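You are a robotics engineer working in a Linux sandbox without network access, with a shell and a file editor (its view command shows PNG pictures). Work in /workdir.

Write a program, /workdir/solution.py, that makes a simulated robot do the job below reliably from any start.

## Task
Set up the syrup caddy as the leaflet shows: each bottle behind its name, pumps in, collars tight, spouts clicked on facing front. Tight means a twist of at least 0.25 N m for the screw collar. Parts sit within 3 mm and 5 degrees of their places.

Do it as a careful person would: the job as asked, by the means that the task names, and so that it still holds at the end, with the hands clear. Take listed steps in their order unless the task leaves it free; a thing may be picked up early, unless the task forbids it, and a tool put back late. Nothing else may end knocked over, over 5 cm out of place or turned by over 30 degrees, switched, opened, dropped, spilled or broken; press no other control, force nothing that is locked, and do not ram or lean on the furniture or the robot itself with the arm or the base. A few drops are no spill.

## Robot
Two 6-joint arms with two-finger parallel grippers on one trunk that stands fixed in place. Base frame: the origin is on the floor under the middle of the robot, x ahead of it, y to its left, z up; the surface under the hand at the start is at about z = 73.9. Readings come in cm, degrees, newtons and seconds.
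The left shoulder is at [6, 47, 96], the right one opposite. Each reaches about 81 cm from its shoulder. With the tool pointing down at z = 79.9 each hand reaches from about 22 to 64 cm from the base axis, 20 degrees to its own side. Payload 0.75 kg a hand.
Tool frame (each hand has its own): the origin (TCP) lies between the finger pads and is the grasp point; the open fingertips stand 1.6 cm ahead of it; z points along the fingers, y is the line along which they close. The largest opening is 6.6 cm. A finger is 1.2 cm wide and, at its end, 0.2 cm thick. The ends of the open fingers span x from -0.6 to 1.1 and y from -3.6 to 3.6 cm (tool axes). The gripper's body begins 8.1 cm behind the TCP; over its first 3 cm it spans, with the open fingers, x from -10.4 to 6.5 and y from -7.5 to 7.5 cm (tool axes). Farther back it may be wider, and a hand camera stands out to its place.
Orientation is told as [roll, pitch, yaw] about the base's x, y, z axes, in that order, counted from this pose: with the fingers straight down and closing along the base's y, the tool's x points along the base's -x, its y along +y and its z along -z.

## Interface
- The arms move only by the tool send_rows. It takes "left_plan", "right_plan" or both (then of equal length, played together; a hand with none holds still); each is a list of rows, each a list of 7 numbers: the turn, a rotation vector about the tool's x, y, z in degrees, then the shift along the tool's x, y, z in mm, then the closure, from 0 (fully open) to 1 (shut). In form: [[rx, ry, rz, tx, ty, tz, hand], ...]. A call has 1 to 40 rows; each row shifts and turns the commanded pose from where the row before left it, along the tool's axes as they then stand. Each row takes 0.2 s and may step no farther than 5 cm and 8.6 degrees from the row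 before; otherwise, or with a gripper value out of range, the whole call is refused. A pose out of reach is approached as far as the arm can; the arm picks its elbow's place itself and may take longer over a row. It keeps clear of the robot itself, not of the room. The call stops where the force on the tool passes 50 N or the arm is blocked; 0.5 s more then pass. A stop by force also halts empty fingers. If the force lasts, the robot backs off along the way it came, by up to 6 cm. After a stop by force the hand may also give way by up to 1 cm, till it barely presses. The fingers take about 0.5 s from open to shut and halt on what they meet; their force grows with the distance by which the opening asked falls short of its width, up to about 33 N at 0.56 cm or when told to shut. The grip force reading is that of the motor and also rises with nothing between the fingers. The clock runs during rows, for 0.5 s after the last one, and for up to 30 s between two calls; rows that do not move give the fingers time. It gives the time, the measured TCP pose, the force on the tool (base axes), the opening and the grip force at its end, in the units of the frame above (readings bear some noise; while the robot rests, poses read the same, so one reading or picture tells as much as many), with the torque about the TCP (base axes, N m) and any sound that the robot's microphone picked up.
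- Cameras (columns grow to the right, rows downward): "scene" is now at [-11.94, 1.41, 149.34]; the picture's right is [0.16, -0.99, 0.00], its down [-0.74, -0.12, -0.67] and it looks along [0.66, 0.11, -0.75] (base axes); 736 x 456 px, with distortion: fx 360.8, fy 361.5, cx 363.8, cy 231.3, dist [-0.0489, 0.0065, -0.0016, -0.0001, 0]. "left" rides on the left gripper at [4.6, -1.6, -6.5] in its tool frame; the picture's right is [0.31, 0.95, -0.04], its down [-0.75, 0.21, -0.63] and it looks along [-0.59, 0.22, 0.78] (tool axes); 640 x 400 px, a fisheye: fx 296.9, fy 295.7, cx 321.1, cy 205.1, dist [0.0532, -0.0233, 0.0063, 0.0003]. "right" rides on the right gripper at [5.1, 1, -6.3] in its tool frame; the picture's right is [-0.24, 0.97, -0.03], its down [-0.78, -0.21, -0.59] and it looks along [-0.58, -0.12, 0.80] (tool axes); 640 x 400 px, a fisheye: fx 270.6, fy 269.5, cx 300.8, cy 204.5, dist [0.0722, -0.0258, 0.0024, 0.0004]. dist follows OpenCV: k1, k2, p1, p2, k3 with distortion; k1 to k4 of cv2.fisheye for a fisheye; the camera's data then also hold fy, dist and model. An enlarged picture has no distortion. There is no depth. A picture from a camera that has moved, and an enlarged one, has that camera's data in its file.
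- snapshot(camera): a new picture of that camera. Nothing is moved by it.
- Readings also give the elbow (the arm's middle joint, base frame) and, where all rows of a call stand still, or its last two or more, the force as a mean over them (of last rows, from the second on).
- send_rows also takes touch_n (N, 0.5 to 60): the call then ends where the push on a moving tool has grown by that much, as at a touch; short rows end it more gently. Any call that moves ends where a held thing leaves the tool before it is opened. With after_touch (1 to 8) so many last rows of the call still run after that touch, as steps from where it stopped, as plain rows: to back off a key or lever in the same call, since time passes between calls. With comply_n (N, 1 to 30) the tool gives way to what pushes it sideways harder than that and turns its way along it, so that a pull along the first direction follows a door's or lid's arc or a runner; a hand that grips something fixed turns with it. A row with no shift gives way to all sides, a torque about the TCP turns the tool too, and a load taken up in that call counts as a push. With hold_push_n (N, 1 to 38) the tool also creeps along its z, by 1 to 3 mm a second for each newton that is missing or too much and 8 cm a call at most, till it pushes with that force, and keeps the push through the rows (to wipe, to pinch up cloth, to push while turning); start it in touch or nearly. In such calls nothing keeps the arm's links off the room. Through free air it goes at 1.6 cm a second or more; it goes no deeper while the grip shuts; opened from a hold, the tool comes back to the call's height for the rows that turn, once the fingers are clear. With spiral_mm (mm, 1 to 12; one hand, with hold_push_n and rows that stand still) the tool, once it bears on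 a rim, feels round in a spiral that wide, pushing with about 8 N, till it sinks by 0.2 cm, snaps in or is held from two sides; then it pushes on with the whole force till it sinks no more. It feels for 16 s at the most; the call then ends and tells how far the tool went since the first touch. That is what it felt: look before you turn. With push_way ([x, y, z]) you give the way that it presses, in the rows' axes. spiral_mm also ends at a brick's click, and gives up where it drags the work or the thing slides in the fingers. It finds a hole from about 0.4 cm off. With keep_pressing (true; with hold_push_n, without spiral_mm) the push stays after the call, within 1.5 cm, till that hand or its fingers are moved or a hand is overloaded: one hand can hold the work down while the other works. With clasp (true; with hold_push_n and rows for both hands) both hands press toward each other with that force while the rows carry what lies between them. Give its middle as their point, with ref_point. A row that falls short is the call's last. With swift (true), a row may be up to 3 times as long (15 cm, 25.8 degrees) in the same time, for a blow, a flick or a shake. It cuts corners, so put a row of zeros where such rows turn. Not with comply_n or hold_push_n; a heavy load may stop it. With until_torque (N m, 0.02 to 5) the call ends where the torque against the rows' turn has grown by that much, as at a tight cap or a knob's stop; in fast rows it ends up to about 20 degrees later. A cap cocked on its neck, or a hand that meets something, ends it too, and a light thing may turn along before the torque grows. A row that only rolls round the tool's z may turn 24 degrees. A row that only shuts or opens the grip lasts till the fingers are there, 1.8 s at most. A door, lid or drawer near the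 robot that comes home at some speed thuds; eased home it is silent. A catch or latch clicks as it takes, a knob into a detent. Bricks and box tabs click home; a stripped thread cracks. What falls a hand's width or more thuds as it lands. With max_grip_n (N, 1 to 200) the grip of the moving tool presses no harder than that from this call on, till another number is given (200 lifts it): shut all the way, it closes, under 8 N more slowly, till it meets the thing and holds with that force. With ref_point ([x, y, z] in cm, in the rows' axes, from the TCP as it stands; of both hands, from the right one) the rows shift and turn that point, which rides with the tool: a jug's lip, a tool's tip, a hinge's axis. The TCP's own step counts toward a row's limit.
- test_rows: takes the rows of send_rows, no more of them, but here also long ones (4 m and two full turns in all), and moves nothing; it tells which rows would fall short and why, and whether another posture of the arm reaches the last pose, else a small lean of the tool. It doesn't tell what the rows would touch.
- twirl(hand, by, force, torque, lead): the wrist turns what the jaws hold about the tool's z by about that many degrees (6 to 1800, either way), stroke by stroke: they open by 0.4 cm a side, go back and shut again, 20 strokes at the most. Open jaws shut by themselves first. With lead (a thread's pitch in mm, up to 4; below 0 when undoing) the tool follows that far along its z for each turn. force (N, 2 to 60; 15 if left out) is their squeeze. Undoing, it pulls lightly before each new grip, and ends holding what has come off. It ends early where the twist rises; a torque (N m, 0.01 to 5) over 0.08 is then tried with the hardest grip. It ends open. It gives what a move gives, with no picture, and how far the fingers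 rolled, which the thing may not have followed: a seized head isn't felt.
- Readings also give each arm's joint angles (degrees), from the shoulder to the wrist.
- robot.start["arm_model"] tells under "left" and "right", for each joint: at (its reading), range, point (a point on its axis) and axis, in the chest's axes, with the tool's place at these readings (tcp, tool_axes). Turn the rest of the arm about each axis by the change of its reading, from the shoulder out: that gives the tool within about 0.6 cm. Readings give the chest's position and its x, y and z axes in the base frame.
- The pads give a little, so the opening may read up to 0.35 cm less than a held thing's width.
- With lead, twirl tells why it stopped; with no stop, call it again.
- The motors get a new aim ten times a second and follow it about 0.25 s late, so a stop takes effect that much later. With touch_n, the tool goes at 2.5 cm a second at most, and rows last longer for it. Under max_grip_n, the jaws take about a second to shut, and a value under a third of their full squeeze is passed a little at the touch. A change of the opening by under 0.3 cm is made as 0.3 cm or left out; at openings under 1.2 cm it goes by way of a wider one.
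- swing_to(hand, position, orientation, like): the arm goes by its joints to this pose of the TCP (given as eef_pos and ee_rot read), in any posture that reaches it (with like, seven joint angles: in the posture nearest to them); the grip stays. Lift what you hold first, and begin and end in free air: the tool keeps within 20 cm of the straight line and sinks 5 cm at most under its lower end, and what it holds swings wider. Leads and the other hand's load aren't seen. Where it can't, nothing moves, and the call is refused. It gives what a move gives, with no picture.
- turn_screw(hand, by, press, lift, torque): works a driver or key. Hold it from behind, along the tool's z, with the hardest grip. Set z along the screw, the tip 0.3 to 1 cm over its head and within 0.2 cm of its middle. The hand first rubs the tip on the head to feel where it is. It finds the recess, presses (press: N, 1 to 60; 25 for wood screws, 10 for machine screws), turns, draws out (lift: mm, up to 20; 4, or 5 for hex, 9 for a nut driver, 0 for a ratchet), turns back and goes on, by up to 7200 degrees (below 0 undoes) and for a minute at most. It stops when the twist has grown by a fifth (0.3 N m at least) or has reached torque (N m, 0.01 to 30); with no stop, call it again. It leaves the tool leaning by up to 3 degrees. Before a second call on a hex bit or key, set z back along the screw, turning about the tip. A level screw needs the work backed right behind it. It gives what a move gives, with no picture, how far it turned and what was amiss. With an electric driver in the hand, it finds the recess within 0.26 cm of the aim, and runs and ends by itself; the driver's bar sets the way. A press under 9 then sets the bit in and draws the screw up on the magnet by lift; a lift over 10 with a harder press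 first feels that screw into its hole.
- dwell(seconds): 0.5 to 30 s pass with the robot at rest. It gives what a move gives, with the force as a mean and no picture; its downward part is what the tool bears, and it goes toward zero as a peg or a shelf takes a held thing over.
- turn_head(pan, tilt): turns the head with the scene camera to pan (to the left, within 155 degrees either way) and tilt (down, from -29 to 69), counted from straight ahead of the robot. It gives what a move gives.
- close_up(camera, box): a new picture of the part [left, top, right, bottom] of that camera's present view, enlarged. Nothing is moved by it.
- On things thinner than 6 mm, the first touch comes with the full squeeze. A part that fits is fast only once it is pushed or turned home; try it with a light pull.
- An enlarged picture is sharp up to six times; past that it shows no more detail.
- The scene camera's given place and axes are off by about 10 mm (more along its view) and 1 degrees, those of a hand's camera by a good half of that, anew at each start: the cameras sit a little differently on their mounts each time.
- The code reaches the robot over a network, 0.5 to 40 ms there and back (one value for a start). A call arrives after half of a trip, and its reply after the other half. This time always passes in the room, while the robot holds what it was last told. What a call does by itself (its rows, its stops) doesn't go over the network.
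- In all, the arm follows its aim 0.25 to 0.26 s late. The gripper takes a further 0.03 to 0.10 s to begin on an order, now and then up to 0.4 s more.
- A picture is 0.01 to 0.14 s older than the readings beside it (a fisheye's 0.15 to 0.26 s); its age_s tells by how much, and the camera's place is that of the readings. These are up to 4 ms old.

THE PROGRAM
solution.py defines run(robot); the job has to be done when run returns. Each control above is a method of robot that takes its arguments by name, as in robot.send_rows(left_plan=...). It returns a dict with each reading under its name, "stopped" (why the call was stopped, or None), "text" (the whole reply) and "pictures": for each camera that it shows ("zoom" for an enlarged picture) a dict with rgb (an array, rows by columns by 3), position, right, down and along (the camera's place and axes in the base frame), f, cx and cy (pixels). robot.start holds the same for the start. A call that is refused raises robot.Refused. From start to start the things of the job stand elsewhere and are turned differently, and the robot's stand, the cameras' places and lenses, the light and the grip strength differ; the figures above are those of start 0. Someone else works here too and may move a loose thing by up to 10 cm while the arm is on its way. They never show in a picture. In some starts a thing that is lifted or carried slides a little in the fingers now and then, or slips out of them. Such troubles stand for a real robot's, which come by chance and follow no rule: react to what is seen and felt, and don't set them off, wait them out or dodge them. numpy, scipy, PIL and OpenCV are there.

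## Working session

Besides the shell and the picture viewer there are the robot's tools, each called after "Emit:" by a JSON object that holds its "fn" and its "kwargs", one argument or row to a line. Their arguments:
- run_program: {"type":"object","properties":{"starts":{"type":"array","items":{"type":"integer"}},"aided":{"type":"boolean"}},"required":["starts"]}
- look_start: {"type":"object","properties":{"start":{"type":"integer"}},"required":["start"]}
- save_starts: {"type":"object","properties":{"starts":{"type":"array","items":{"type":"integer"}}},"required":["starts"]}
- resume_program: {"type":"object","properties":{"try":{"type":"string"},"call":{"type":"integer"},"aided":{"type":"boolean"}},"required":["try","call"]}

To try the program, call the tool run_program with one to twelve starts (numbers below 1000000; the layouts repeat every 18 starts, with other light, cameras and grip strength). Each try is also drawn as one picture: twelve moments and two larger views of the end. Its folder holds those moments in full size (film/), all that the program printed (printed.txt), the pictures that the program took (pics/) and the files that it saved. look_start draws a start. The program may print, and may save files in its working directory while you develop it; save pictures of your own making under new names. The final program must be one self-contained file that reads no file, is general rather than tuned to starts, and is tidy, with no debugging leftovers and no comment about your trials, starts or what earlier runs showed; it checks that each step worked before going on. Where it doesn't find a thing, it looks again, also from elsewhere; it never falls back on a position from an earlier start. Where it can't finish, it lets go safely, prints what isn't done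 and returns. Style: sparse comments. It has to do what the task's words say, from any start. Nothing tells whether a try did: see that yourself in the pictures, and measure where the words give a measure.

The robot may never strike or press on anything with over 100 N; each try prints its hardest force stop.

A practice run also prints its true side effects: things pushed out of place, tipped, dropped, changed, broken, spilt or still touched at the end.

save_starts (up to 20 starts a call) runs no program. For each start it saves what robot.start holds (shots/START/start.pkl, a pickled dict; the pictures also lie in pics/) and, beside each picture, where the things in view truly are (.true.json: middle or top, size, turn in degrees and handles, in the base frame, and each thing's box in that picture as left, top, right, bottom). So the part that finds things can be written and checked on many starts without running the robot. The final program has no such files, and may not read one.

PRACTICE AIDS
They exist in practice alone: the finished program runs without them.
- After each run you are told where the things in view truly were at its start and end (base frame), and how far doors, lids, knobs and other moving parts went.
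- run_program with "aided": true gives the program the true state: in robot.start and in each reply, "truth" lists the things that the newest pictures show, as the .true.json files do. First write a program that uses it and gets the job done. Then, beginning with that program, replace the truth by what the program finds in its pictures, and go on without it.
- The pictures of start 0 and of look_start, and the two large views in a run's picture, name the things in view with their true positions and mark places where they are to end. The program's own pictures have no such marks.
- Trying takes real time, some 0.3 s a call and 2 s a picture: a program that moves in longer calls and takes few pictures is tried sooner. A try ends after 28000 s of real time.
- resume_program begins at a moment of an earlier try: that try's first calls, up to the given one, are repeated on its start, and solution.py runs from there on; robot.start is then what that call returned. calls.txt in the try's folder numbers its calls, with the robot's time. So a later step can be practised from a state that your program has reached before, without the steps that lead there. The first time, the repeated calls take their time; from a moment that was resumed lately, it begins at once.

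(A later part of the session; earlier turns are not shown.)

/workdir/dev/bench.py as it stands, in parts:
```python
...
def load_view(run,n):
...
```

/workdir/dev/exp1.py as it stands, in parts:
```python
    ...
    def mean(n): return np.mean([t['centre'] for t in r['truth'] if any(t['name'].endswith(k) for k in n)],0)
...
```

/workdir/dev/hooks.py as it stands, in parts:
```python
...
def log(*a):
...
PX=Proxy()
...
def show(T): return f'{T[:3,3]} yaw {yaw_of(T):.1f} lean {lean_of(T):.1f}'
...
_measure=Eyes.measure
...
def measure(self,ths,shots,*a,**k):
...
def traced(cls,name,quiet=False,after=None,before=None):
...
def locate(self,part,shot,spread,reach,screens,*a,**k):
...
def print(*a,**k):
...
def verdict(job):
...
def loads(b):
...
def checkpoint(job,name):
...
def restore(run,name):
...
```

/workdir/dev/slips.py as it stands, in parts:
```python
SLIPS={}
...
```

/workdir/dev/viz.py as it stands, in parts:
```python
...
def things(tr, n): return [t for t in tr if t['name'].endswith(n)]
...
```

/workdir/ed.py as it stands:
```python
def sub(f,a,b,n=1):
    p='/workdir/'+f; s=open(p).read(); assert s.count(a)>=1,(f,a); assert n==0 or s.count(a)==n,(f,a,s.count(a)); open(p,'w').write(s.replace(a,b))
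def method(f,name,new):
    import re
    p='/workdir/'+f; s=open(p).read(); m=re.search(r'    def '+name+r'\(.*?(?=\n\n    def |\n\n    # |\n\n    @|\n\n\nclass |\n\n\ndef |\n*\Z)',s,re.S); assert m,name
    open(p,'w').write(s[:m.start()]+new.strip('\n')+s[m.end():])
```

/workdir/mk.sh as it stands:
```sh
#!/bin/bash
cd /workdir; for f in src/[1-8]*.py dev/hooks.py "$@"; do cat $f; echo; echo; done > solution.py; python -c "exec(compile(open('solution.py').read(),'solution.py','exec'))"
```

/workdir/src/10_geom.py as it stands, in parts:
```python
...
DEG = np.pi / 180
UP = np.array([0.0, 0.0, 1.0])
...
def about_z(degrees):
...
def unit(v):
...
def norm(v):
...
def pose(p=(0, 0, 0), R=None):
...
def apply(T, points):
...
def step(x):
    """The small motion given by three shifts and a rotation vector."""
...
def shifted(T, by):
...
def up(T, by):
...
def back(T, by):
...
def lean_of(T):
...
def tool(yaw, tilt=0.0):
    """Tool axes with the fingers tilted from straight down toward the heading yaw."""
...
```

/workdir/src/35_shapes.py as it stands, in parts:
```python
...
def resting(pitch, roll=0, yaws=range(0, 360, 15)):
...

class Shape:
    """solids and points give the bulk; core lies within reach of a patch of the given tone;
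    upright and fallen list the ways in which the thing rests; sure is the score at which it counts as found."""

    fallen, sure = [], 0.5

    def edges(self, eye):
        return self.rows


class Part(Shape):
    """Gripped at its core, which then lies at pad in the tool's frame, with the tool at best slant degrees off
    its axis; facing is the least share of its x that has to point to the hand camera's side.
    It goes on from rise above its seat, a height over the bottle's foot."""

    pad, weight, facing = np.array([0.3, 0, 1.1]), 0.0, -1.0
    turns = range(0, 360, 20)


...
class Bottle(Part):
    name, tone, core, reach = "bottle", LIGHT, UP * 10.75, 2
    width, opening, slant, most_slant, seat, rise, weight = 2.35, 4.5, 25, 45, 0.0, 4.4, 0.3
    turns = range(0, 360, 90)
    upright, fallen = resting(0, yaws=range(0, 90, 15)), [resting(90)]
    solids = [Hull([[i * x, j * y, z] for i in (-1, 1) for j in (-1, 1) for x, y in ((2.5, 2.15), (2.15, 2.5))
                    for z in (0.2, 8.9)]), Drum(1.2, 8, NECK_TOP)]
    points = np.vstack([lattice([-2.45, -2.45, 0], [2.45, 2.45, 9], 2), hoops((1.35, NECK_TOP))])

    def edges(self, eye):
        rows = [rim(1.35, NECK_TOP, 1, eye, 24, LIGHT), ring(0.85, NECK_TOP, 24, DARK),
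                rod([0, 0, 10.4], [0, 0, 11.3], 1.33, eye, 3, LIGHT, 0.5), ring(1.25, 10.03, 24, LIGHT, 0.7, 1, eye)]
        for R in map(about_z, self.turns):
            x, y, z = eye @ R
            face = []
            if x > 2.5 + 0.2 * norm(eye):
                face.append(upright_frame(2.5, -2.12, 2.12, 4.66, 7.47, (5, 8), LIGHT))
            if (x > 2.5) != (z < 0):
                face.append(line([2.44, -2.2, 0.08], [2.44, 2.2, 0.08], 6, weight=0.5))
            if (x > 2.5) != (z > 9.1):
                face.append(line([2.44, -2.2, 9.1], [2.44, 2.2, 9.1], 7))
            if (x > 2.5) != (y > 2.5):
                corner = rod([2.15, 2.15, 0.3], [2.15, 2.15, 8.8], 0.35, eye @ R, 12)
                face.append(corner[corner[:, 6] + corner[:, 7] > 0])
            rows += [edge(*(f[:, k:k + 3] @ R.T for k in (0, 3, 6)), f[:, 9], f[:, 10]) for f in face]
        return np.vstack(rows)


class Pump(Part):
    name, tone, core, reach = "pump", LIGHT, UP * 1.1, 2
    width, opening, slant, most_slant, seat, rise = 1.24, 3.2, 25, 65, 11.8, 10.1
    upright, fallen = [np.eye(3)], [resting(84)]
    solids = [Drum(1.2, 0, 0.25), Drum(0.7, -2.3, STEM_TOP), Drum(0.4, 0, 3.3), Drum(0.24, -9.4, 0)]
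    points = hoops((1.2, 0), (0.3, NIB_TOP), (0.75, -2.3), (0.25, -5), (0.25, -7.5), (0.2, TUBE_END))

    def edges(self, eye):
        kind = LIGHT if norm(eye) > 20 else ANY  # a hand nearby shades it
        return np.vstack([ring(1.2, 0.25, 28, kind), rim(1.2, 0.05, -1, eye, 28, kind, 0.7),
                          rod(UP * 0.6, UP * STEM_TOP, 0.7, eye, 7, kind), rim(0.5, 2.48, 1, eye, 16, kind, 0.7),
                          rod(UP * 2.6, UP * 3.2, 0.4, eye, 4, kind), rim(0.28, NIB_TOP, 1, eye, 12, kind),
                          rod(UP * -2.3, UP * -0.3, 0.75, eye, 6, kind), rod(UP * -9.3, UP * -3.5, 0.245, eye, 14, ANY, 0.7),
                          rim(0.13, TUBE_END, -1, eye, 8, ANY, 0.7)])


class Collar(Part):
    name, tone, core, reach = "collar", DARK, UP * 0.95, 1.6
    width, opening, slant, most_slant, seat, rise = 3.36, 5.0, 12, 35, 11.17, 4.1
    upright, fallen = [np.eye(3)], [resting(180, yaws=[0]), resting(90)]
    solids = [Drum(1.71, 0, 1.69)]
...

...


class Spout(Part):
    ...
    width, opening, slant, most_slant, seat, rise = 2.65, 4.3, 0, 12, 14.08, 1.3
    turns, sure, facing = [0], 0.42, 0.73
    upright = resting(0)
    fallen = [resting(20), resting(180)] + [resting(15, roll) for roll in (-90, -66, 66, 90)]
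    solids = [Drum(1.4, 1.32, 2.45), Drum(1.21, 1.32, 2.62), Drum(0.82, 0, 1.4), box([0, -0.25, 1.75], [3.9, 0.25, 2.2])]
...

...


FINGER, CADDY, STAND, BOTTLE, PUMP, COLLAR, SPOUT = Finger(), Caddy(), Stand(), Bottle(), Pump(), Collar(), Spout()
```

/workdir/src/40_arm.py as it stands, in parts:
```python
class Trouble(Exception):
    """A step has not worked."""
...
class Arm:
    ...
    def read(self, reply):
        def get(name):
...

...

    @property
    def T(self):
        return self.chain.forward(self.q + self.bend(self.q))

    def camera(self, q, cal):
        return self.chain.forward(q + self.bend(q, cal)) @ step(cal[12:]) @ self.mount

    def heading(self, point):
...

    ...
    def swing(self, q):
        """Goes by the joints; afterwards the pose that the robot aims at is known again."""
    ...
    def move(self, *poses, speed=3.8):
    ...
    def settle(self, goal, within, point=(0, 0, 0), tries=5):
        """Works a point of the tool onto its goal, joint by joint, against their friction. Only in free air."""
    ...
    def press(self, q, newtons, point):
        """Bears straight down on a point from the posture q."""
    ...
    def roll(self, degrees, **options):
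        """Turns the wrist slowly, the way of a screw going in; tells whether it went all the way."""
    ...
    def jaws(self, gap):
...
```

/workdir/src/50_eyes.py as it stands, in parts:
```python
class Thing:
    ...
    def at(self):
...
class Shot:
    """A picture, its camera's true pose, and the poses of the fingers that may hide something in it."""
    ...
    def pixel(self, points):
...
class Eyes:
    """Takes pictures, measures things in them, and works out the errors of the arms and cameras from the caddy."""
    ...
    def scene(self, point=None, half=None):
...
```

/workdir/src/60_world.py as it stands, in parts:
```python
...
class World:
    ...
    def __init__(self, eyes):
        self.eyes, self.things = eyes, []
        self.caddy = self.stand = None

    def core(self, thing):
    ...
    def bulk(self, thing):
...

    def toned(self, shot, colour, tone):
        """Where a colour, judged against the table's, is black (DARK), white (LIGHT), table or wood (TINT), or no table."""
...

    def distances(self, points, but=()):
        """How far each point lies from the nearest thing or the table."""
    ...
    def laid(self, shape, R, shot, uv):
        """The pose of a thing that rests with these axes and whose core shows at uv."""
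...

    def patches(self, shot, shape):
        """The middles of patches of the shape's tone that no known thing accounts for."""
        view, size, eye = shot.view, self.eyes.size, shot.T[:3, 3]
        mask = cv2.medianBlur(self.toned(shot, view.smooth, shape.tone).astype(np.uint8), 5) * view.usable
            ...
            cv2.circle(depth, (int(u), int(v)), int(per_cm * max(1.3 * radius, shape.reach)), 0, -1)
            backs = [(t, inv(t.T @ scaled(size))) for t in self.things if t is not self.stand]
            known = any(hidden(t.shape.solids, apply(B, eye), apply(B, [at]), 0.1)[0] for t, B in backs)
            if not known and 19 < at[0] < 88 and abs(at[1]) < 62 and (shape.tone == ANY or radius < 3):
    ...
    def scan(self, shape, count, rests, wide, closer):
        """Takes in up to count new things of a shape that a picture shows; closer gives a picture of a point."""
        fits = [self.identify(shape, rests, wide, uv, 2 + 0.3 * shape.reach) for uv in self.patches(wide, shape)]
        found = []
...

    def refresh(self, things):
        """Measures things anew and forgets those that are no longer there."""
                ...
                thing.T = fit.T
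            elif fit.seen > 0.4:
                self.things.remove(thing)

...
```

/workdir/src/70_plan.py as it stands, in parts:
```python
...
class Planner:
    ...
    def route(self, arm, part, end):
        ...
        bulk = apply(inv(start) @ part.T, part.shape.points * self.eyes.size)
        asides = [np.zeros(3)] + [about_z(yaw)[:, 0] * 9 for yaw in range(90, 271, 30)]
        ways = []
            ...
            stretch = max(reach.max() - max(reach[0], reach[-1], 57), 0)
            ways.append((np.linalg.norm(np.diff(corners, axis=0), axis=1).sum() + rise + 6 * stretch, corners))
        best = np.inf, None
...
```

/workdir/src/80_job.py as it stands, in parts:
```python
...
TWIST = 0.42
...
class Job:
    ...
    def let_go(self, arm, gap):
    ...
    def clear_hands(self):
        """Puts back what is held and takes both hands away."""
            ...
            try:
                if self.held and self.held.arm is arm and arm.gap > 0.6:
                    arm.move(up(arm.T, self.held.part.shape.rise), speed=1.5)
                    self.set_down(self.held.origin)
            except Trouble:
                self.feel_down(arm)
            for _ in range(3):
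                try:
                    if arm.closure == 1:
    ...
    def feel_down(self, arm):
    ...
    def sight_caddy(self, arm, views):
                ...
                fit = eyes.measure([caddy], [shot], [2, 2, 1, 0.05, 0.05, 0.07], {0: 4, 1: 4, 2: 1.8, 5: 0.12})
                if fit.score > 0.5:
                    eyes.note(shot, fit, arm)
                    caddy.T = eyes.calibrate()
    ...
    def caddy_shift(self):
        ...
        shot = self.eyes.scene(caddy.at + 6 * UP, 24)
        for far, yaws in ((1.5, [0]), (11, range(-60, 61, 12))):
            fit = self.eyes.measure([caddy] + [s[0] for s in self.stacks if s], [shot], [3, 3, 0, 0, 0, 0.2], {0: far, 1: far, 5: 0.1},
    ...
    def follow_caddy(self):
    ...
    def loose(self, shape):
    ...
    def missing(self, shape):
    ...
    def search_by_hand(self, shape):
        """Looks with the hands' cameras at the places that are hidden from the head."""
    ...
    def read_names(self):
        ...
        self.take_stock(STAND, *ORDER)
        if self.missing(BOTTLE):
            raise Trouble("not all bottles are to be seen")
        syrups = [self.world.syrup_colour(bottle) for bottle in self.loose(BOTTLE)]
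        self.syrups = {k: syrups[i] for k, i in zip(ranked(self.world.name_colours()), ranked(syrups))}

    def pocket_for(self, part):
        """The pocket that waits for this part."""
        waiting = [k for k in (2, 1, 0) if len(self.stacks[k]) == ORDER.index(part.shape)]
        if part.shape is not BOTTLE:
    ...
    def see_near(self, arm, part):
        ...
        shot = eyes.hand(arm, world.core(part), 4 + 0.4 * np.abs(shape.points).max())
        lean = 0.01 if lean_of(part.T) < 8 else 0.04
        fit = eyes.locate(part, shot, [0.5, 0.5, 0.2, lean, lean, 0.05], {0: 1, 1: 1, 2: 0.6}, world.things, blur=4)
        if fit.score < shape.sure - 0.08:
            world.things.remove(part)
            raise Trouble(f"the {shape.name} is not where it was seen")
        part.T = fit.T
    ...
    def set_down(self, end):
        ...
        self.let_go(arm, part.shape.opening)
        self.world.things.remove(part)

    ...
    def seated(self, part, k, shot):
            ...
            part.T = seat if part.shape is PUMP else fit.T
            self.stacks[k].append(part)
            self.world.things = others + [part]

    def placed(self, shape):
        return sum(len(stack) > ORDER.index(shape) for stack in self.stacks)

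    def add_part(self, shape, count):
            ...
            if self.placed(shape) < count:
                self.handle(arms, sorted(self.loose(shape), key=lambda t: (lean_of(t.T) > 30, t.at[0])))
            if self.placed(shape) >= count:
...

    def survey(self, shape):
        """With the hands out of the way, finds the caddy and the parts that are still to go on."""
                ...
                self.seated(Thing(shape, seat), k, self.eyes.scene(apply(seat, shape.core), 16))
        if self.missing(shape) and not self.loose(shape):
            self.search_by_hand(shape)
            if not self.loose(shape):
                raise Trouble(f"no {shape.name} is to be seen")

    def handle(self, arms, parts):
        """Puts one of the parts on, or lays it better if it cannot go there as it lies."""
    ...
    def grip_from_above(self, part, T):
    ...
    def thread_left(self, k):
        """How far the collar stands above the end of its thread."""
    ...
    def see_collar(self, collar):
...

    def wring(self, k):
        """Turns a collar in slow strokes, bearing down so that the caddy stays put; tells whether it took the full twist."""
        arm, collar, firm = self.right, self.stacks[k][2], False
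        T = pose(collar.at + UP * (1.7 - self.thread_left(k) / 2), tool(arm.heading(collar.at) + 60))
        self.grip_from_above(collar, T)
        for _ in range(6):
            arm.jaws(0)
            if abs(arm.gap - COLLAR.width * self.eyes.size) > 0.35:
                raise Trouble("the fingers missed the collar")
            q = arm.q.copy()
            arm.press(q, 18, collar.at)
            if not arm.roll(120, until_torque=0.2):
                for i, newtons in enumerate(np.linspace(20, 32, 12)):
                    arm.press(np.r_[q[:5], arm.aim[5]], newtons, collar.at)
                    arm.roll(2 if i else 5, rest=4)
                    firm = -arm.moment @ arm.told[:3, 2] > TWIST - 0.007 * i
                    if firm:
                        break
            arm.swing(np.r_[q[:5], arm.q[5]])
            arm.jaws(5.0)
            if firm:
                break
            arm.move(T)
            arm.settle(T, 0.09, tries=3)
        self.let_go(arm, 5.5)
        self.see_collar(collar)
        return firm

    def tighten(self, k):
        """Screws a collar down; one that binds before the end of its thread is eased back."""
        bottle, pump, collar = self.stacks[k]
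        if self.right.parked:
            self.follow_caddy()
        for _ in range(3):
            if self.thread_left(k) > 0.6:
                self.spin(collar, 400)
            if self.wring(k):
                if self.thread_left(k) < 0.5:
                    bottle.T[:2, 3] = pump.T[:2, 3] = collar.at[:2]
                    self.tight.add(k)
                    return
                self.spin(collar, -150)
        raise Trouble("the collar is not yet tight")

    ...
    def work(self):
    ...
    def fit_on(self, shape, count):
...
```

```bash
cd /workdir && cat > t.py <<'E'
from ed import *
import re
J='src/80_job.py'
p='/workdir/'+J; s=open(p).read()
s=re.sub(r'    def spin\(.*?\n\n(?=    def wring)','',s,flags=re.S); open(p,'w').write(s)
method(J,'wring','''
    def wring(self, k):
        """Turns a collar in slow strokes, bearing down so that the caddy stays put; tells whether it took the full twist."""
        arm, collar, firm = self.right, self.stacks[k][2], False
        T = pose(collar.at + UP * (1.7 - min(self.thread_left(k), 0.5) / 2), tool(arm.heading(collar.at) + 60))
        self.grip_from_above(collar, T)
        for stroke in range(4):
            if stroke:
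                arm.move(T)
                arm.settle(T, 0.09, tries=3)
            arm.jaws(0)
            if abs(arm.gap - COLLAR.width * self.eyes.size) > 0.35:
                raise Trouble("the fingers missed the collar")
            q = arm.q.copy()
            arm.press(q, 22 if self.thread_left(k) - 0.13 * stroke < 0.5 else 10, collar.at)
            if not all(arm.roll(30, until_torque=0.15) and arm.twist < 0.2 for _ in range(4)):
                firm = self.draw_up(q, collar)
            arm.swing(np.r_[q[:5], arm.q[5]])
            arm.jaws(5.0)
            if firm:
                break
        self.let_go(arm, 5.5)
        self.see_collar(collar)
        return firm

    def draw_up(self, q, collar):
        """Turns on in small steps, bearing down ever harder, till the collar holds the twist."""
        arm = self.right
        for i, newtons in enumerate(np.linspace(22, 34, 12)):
            arm.press(np.r_[q[:5], arm.aim[5]], newtons, collar.at)
            arm.roll(2 if i else 4, rest=4)
            if arm.twist > TWIST - 0.007 * i:
                return True
        return False

    def ease_back(self, collar):
        arm = self.right
        T = pose(collar.at + UP * 1.7, tool(arm.heading(collar.at) - 75))
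        self.grip_from_above(collar, T)
        arm.jaws(0)
        arm.move(up(T @ pose(R=about_z(-150)), 0.15), speed=1.5)
        self.let_go(arm, 5.5)
        self.see_collar(collar)
''')
method(J,'tighten','''
    def tighten(self, k):
        """Screws a collar down; one that binds before the end of its thread is eased back."""
        bottle, pump, collar = self.stacks[k]
        if self.right.parked:
            self.follow_caddy()
        for _ in range(5):
            if self.wring(k):
                if self.thread_left(k) < 0.5:
                    bottle.T[:2, 3] = pump.T[:2, 3] = collar.at[:2]
                    self.tight.add(k)
                    return
                self.ease_back(collar)
        raise Trouble("the collar is not yet tight")
''')
sub(J,"for far, yaws in ((1.5, [0]), (11, range(-60, 61, 12))):","for far, yaws, sure in ((1.5, [0], 0.5), (11, range(-60, 61, 12), 0.35)):")
sub(J,"""            if fit.score > 0.5:
                corners""","""            if fit.score > sure:
                corners""")
sub('src/40_arm.py',"""    def camera(self, q, cal):""",'''    @property
    def twist(self):
        return -self.moment @ self.told[:3, 2]

    def camera(self, q, cal):''')
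E
python t.py; cat > dev/main6.py <<'E'
def main(robot):
    job=restore('031','collar1')
    for n in (1,2,3): job.fit_on(COLLAR,n)
    job.clear_hands(); verdict(job)
E
./mk.sh dev/main6.py; grep CHECKPOINT runs/031_start210/log.txt | grep collar1;  grep CHECKPOINT runs/031_start201/log.txt | grep collar1
```

```text
385 CHECKPOINT collar1
423 CHECKPOINT collar1
```

```bash
cd /workdir && ls runs | tail -4 && grep -n "def draw_up\|def ease_back\|def spin\|twirl\|def twist" solution.py; tail -8 solution.py
```

```text
030_start211
031_start201
031_start208
031_start210
705:    def twist(self):
1944:    def draw_up(self, q, collar):
1954:    def ease_back(self, collar):


def main(robot):
    job=restore('031','collar1')
    for n in (1,2,3): job.fit_on(COLLAR,n)
    job.clear_hands(); verdict(job)
```

Emit:
{"fn": "resume_program", "kwargs": {
  "try": "031_start210",
  "call": 385,
  "aided": true
}}

```text
start 210: the program ran to its end; ended at 1275 s after 405 calls; force stops 0; side effects: none; picture: runs/032_start210/film.png
truly, at the start (base frame, cm): syrup caddy middle [53.5, -2.8, 77.1], turned -88.0 degrees; palm sugar syrup bottle middle [52.5, 25.5, 81.0], turned 105.0 degrees; syrup pump middle [65.2, -23.4, 82.4], turned -116.0 degrees; melon syrup bottle middle [49.5, 30.9, 81.0], turned 15.0 degrees; syrup pump middle [64.3, -29.0, 82.4], turned 19.0 degrees; rose syrup bottle middle [52.3, 16.9, 81.0], turned -146.0 degrees; syrup pump middle [63.5, -34.6, 82.4], turned -85.0 degrees; screw collar middle [60.0, -21.6, 76.3], turned 113.0 degrees; pump spout middle [53.1, -18.6, 76.7], turned 155.0 degrees; screw collar middle [58.5, -26.9, 76.3], turned -41.0 degrees; pump spout middle [52.2, -26.2, 76.7], turned 73.0 degrees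; screw collar middle [57.5, -34.6, 76.3], turned 123.0 degrees; pump spout middle [52.5, -31.5, 76.7], turned 90.0 degrees; bottle board middle [51.6, 25.2, 75.3], turned -75.0 degrees
truly, at the end (base frame, cm): syrup caddy middle [30.4, -7.7, 77.1], turned -93.0 degrees; palm sugar syrup bottle middle [30.8, -0.4, 81.2], turned 85.0 degrees; syrup pump middle [30.1, -15.1, 83.7], turned -74.0 degrees; melon syrup bottle middle [30.4, -7.7, 81.2], turned -5.0 degrees; syrup pump middle [30.4, -7.8, 83.7], turned 51.0 degrees; rose syrup bottle middle [30.0, -15.1, 81.2], turned 175.0 degrees; syrup pump middle [30.7, -0.4, 83.7], turned -22.0 degrees; screw collar middle [30.0, -15.1, 86.4], turned 133.0 degrees; pump spout middle [53.1, -18.6, 76.7], turned 155.0 degrees; screw collar middle [30.4, -7.7, 86.4], turned -25.0 degrees; pump spout middle [52.2, -26.2, 76.7], turned 74.0 degrees; screw collar middle [30.8, -0.4, 86.4], turned 118.0 degrees; pump spout middle [52.4, -31.4, 76.7], turned 90.0 degrees; napkin middle [45.9, 51.2, 76.7], its own corners [[46.2, 49.4, 74.8], [51.0, 42.4, 75.8], [48.8, 40.6, 74.8], [34.5, 58.6, 74.8]], 31% lying open
```

```bash
cd /workdir && cat > rolls.sh <<'E'
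#!/bin/bash
for d in /workdir/runs/$1_start${2:-*}; do echo -n "== ${d##*/}"; awk '/TIGHTEN/{printf "\nT%s:",$3} $2=="roll"{ if($4=="False") printf " STOP"; else if($3>=10) printf " %d",$6*100; else printf " (%d@%d)",$6*100,$7} $2=="wring"{printf " W[%s %s %s]",$3,$4,$6} /PRINT/{printf " PRINT"}' $d/log.txt; echo; done
E
chmod +x rolls.sh; ./rolls.sh 032
```

```text
== 032_start210
T2: 8 5 4 2 1 1 4 4 4 2 7 0 2 -2 3 4 W[False 0.35 [-1.0]] 3 1 1 4 1 3 2 -1 3 STOP (28@18) (25@17) (32@19) (39@21) (34@20) (38@21) (38@21) W[True 0.16 [-2.0]]
T1: -1 1 1 1 1 1 3 3 0 4 3 3 1 5 7 3 W[False 0.4 [-2.0]] 2 4 1 0 -1 -1 0 9 STOP (24@17) (23@18) (15@22) (23@22) (28@23) (24@25) (42@23) W[True 0.2 [-2.0]]
T0: 3 7 2 -2 4 0 3 -1 1 1 2 7 0 5 6 3 W[False 0.43 [-2.0]] 1 -4 0 1 -1 1 3 4 STOP (25@17) (30@17) (28@18) (32@18) (38@19) (43@21) W[True 0.18 [-3.0]]
```

```bash
cd /workdir && cat > t.py <<'E'
from ed import *
J='src/80_job.py'; W='src/60_world.py'; P='src/70_plan.py'; S='src/35_shapes.py'
sub(S,'''class Shape:
''','''def any_way(spins):
    return [R @ about_z(spin) for lean in range(0, 181, 15) for spin in spins
            for R in resting(lean, yaws=np.linspace(0, 360, 1 + int(23 * np.sin(lean * DEG)), endpoint=False))]


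class Shape:
''')
sub(S,'''    It goes on from rise above its seat, a height over the bottle's foot."""
''','''    It goes on from rise above its seat, a height over the bottle's foot, in one of its turns;
    spins are the turns about its axis in which it looks different."""
''')
sub(S,"    turns = range(0, 360, 20)\n","    turns, spins = range(0, 360, 20), [0]\n")
sub(S,"    turns = range(0, 360, 90)\n","    turns, spins = range(0, 360, 90), range(0, 90, 18)\n")
sub(S,"    turns, sure, facing = [0], 0.42, 0.73\n","    turns, spins, sure, facing = [0], range(0, 360, 24), 0.42, 0.73\n")
sub(W,'''    def patches(self, shot, shape):
        """The middles of patches of the shape's tone that no known thing accounts for."""
''','''    def propped(self, shape, R, shot, uv):
        """As laid, but drawn toward the camera till the thing lies clear of the others."""
        thing = Thing(shape, self.laid(shape, R, shot, uv))
        shifts = np.outer(np.arange(0, 18, 0.6), unit(shot.T[:3, 3] - self.core(thing)))
        gaps = self.distances((self.bulk(thing) + shifts[:, None]).reshape(-1, 3)).reshape(len(shifts), -1).min(1)
        return shifted(thing.T, shifts[np.argmax(gaps > -0.5)])

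    def patches(self, shot, shape, but):
        """The middles of patches of the shape's tone that no known thing accounts for."""
''')
sub(W,"for t in self.things if t is not self.stand]\n            known","for t in self.things if t not in but]\n            known")
sub(W,"for uv in self.patches(wide, shape)]","for uv in self.patches(wide, shape, [self.stand])]")
sub(W,'''    def refresh(self, things):''','''    def seek(self, shape, place):
        """Looks round a place for a part that has come to rest on or against other things."""
        eyes, fits, spread = self.eyes, [], [shape.reach, shape.reach, 1, 0.15, 0.15, 0.15]
        place = np.r_[place[:2], eyes.table + 4]
        wide = eyes.scene(place, 30)
        patches = self.patches(wide, shape, [self.stand, self.caddy])
        for uv in sorted(patches, key=lambda uv: norm(uv - wide.pixel(place)))[:8]:
            guesses = [self.propped(shape, R, wide, uv) for R in any_way(shape.spins)]
            fits.append(eyes.measure([Thing(shape, guesses[0])], [wide], spread, {0: shape.reach, 1: shape.reach},
                                     self.things, guesses=guesses, keep=8))
            if fits[-1].worth > shape.sure + 0.12:
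                break
        for fit in sorted((f for f in fits if f.seen > 0.4), key=lambda f: -f.worth):
            thing = Thing(shape, fit.T)
            fit = eyes.measure([thing], [eyes.scene(self.bulk(thing).mean(0), 14)], spread, None, self.things)
            thing.T = fit.T
            if fit.score > shape.sure - 0.05 and np.median(self.distances(self.bulk(thing), [self.caddy])) > 0:
                return self.things.append(thing)

    def refresh(self, things):''')
E
python t.py; cat > t2.py <<'E'
exec(open('/workdir/dev/bench.py').read())
run='031_start208'
job=loads(open(f'runs/{run}/ck_bottle1.pkl','rb').read())[0]
e=job.eyes; w=job.world
def shot_of(n):
    v=load_view(run,n); return Shot(v,v.T@step(e.scene_error),[])
b=min(job.loose(BOTTLE),key=lambda t:t.at[1]); w.things.remove(b)
it=iter([203,208,208,208,208])
e.scene=lambda *a,**k: shot_of(next(it))
def m(self,*a,**k):
    t0=time.time(); f=_measure(self,*a,**k); print(round(f.score,2),round(f.seen,2),show(f.T),round(time.time()-t0,1)); return f
Eyes.measure=m
w.seek(BOTTLE,np.array([41,-10,80.])); t=w.things[-1]; print(t.shape.name,apply(t.T,UP*5.8))
E
python t2.py
```

```text
0.61 1.0 [ 33.76 -12.7   81.77] yaw 0.5 lean 134.3 2.2
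0.74 1.0 [ 33.33 -12.55  82.43] yaw -5.6 lean 137.4 2.3
0.75 1.0 [ 33.36 -12.57  82.33] yaw -7.7 lean 138.0 0.0
bottle [ 37.23 -12.87  78.01]
```

```bash
cd /workdir && cat > t.py <<'E'
from ed import *
J='src/80_job.py'; W='src/60_world.py'; P='src/70_plan.py'; S='src/35_shapes.py'
sub(S,'''def any_way(spins):
    return [R @ about_z(spin) for lean in range(0, 181, 15) for spin in spins''','''def any_way(most_lean, spins=(0,)):
    return [R @ about_z(spin) for lean in range(0, most_lean + 1, 15) for spin in spins''')
sub(S,'''    It goes on from rise above its seat, a height over the bottle's foot, in one of its turns;
    spins are the turns about its axis in which it looks different."""
''','''    It goes on from rise above its seat, a height over the bottle's foot, in one of its turns;
    tumbled lists the ways in which it may lean on other things."""
''')
sub(S,"    turns, spins = range(0, 360, 20), [0]\n","    turns = range(0, 360, 20)\n")
sub(S,"    turns, spins = range(0, 360, 90), range(0, 90, 18)\n","    turns = range(0, 360, 90)\n")
sub(S,"    turns, spins, sure, facing = [0], range(0, 360, 24), 0.42, 0.73\n","    turns, sure, facing = [0], 0.42, 0.73\n")
sub(S,"    upright, fallen = resting(0, yaws=range(0, 90, 15)), [resting(90)]","    upright, fallen, tumbled = resting(0, yaws=range(0, 90, 15)), [resting(90)], any_way(105, range(0, 90, 18))")
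sub(S,"    upright, fallen = [np.eye(3)], [resting(84)]","    upright, fallen, tumbled = [np.eye(3)], [resting(84)], any_way(120)")
sub(S,"    upright, fallen = [np.eye(3)], [resting(180, yaws=[0]), resting(90)]","    upright, fallen, tumbled = [np.eye(3)], [resting(180, yaws=[0]), resting(90)], any_way(180)")
sub(S,"    upright = resting(0)\n","    upright, tumbled = resting(0), any_way(180, range(0, 360, 24))\n")
sub(W,"any_way(shape.spins)","shape.tumbled")
E
python t.py; python t2.py
```

```text
0.42 1.0 [ 29.63 -14.    84.18] yaw 24.1 lean 120.3 1.7
0.34 1.0 [ 26.47 -13.5   79.89] yaw 58.0 lean 59.3 1.8
0.82 0.99 [ 40.42 -12.86  74.78] yaw -179.7 lean 43.8 1.6
0.74 1.0 [ 40.77 -12.75  74.71] yaw -179.8 lean 45.3 0.0
bottle [ 36.65 -12.79  78.79]
```

```bash
cd /workdir && cat > t.py <<'E'
from ed import *
J='src/80_job.py'; W='src/60_world.py'; P='src/70_plan.py'; S='src/35_shapes.py'
sub(W,"self.eyes, self.things = eyes, []\n","self.eyes, self.things, self.last_seen = eyes, [], {}\n")
sub(W,"    def toned(self",'''    def forget(self, thing):
        self.things.remove(thing)
        self.last_seen[thing.shape] = self.core(thing)

    def toned(self''')
sub(W,"""            elif fit.seen > 0.4:
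                self.things.remove(thing)""","""            elif fit.seen > 0.4:
                self.forget(thing)""")
sub(W,'''    def seek(self, shape, place):
        """Looks round a place for a part that has come to rest on or against other things."""''','''    def seek(self, shape):
        """Looks, round where it was lost, for a part that has come to rest on or against other things."""''')
sub(W,"place = np.r_[place[:2], eyes.table + 4]","place = np.r_[self.last_seen.get(shape, self.caddy.at)[:2], eyes.table + 4]")
sub(W,"if fit.score > shape.sure - 0.05 and np.median(self.distances(self.bulk(thing), [self.caddy])) > 0:",
      "if fit.score > 0.48 and self.distances(self.core(thing)[None], [self.caddy, self.stand])[0] > 0.3:")
sub(W,"if fits[-1].worth > shape.sure + 0.12:","if fits[-1].worth > 0.65:")
sub(W,"[:8]:","[:10]:")
sub(J,"""            world.things.remove(part)
            raise Trouble(f"the {shape.name} is not where""","""            world.forget(part)
            raise Trouble(f"the {shape.name} is not where""")
sub(J,"self.world.things.remove(part)","self.world.forget(part)",2)
sub(J,"""        lean = 0.01 if lean_of(part.T) < 8 else 0.04
        fit = eyes.locate(part, shot, [0.5, 0.5, 0.2, lean, lean, 0.05], {0: 1, 1: 1, 2: 0.6}, world.things, blur=4)
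""","""        lean, high = (0.01, 0.2) if lean_of(part.T) < 8 else (0.04, 0.45)
        fit = eyes.locate(part, shot, [0.5, 0.5, high, lean, lean, 0.05], {0: 1, 1: 1, 2: 3 * high}, world.things, blur=4)
""")
sub(J,"""            try:
                if self.held and self.held.arm is arm and arm.gap > 0.6:
                    arm.move(up(arm.T, self.held.part.shape.rise), speed=1.5)
                    self.set_down(self.held.origin)
            except Trouble:
                self.feel_down(arm)
""","""            if self.held and self.held.arm is arm:
                self.put_back()
""")
method(J,'feel_down','''
    def put_back(self):
        arm, part = self.held.arm, self.held.part
        part.T = arm.T @ self.held.grip
        try:
            if arm.gap > 0.6:
                arm.move(up(arm.T, part.shape.rise), speed=1.5)
                self.set_down(self.held.origin)
        except Trouble:
            if self.held and arm.gap > 0.6:
                row = [0, 0, 0, *map(float, -10 * arm.T[2, :3]), 1]
                arm.read(self.robot.send_rows(**{arm.hand + "_plan": [row] * 30}, touch_n=10))
                arm.swing(arm.q)
        if part in self.world.things:
            self.world.forget(part)
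''')
sub(J,"""                self.handle(arms, sorted(self.loose(shape), key=lambda t: (lean_of(t.T) > 30, t.at[0])))""",
"""                self.handle(arms, sorted(self.loose(shape), key=self.turn_in_line))""")
sub(J,'''    def survey(self, shape):''','''    def turn_in_line(self, part):
        """Near and upright parts go first; the leftmost pocket's bottle would stand in the way of the others."""
        return part.at[0] + 10 * (lean_of(part.T) > 30) + 15 * (part.shape is BOTTLE and self.pocket_for(part) == 2)

    def survey(self, shape):''')
sub(J,"""        if self.missing(shape) and not self.loose(shape):
            self.search_by_hand(shape)
            if not self.loose(shape):
                raise Trouble(f"no {shape.name} is to be seen")
""","""        if self.missing(BOTTLE):
            self.world.seek(BOTTLE)
        for search in (self.search_by_hand, self.world.seek):
            if self.missing(shape) and not self.loose(shape):
                search(shape)
        if self.missing(shape) and not self.loose(shape):
            raise Trouble(f"no {shape.name} is to be seen")
""")
sub(J,"""            self.stacks[k].append(part)
            self.world.things = others + [part]
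""","""            self.world.things = others + [part]
            if part.shape is not BOTTLE or shot.fingers or self.pocket_for(part) == k:
                self.stacks[k].append(part)
""")
sub(P,"rise + 6 * stretch","rise + (6 + 30 * arm.load) * stretch")
sub(P,"[about_z(yaw)[:, 0] * 9 for yaw in range(90, 271, 30)]","[about_z(yaw)[:, 0] * d for yaw in range(90, 271, 30) for d in (9, 14)]")
E
python t.py
cat > dev/s2.py <<'E'
SLIPS.update({221:{('bottle',1):0.85,('bottle',4):0.7},222:{('bottle',2):0.75,('bottle',5):0.9},223:{('bottle',2):0.9,('bottle',4):0.15},224:{('bottle',3):0.85,('bottle',1):0.1},
225:{('bottle',3):0.92,('bottle',5):0.8},226:{('bottle',4):0.85},227:{('bottle',4):0.93,('bottle',1):0.6},228:{('bottle',1):0.95,('bottle',3):0.7}})
def main(robot):
    job=Job(robot); job.assemble=lambda: [job.fit_on(BOTTLE,n) for n in (1,2,3)]
    try: job.work()
    except Trouble as t: log('GAVE UP',t)
    job.clear_hands(); verdict(job)
_persist=Job.persist
def persist(self,action,*a,tries=8): return _persist(self,action,*a,tries=min(tries,5))
Job.persist=persist
_survey=Job.survey
def survey(self,shape): self.clear_hands(); checkpoint(self,f's{PX.n}'); _survey(self,shape)
Job.survey=survey
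E
cat >> dev/hooks.py <<'E'
traced(World,'seek',after=lambda s,r,sh:[sh.name,len(s.things)])
E
./mk.sh dev/main5.py dev/slips.py dev/s2.py
```

```text
(no output)
```

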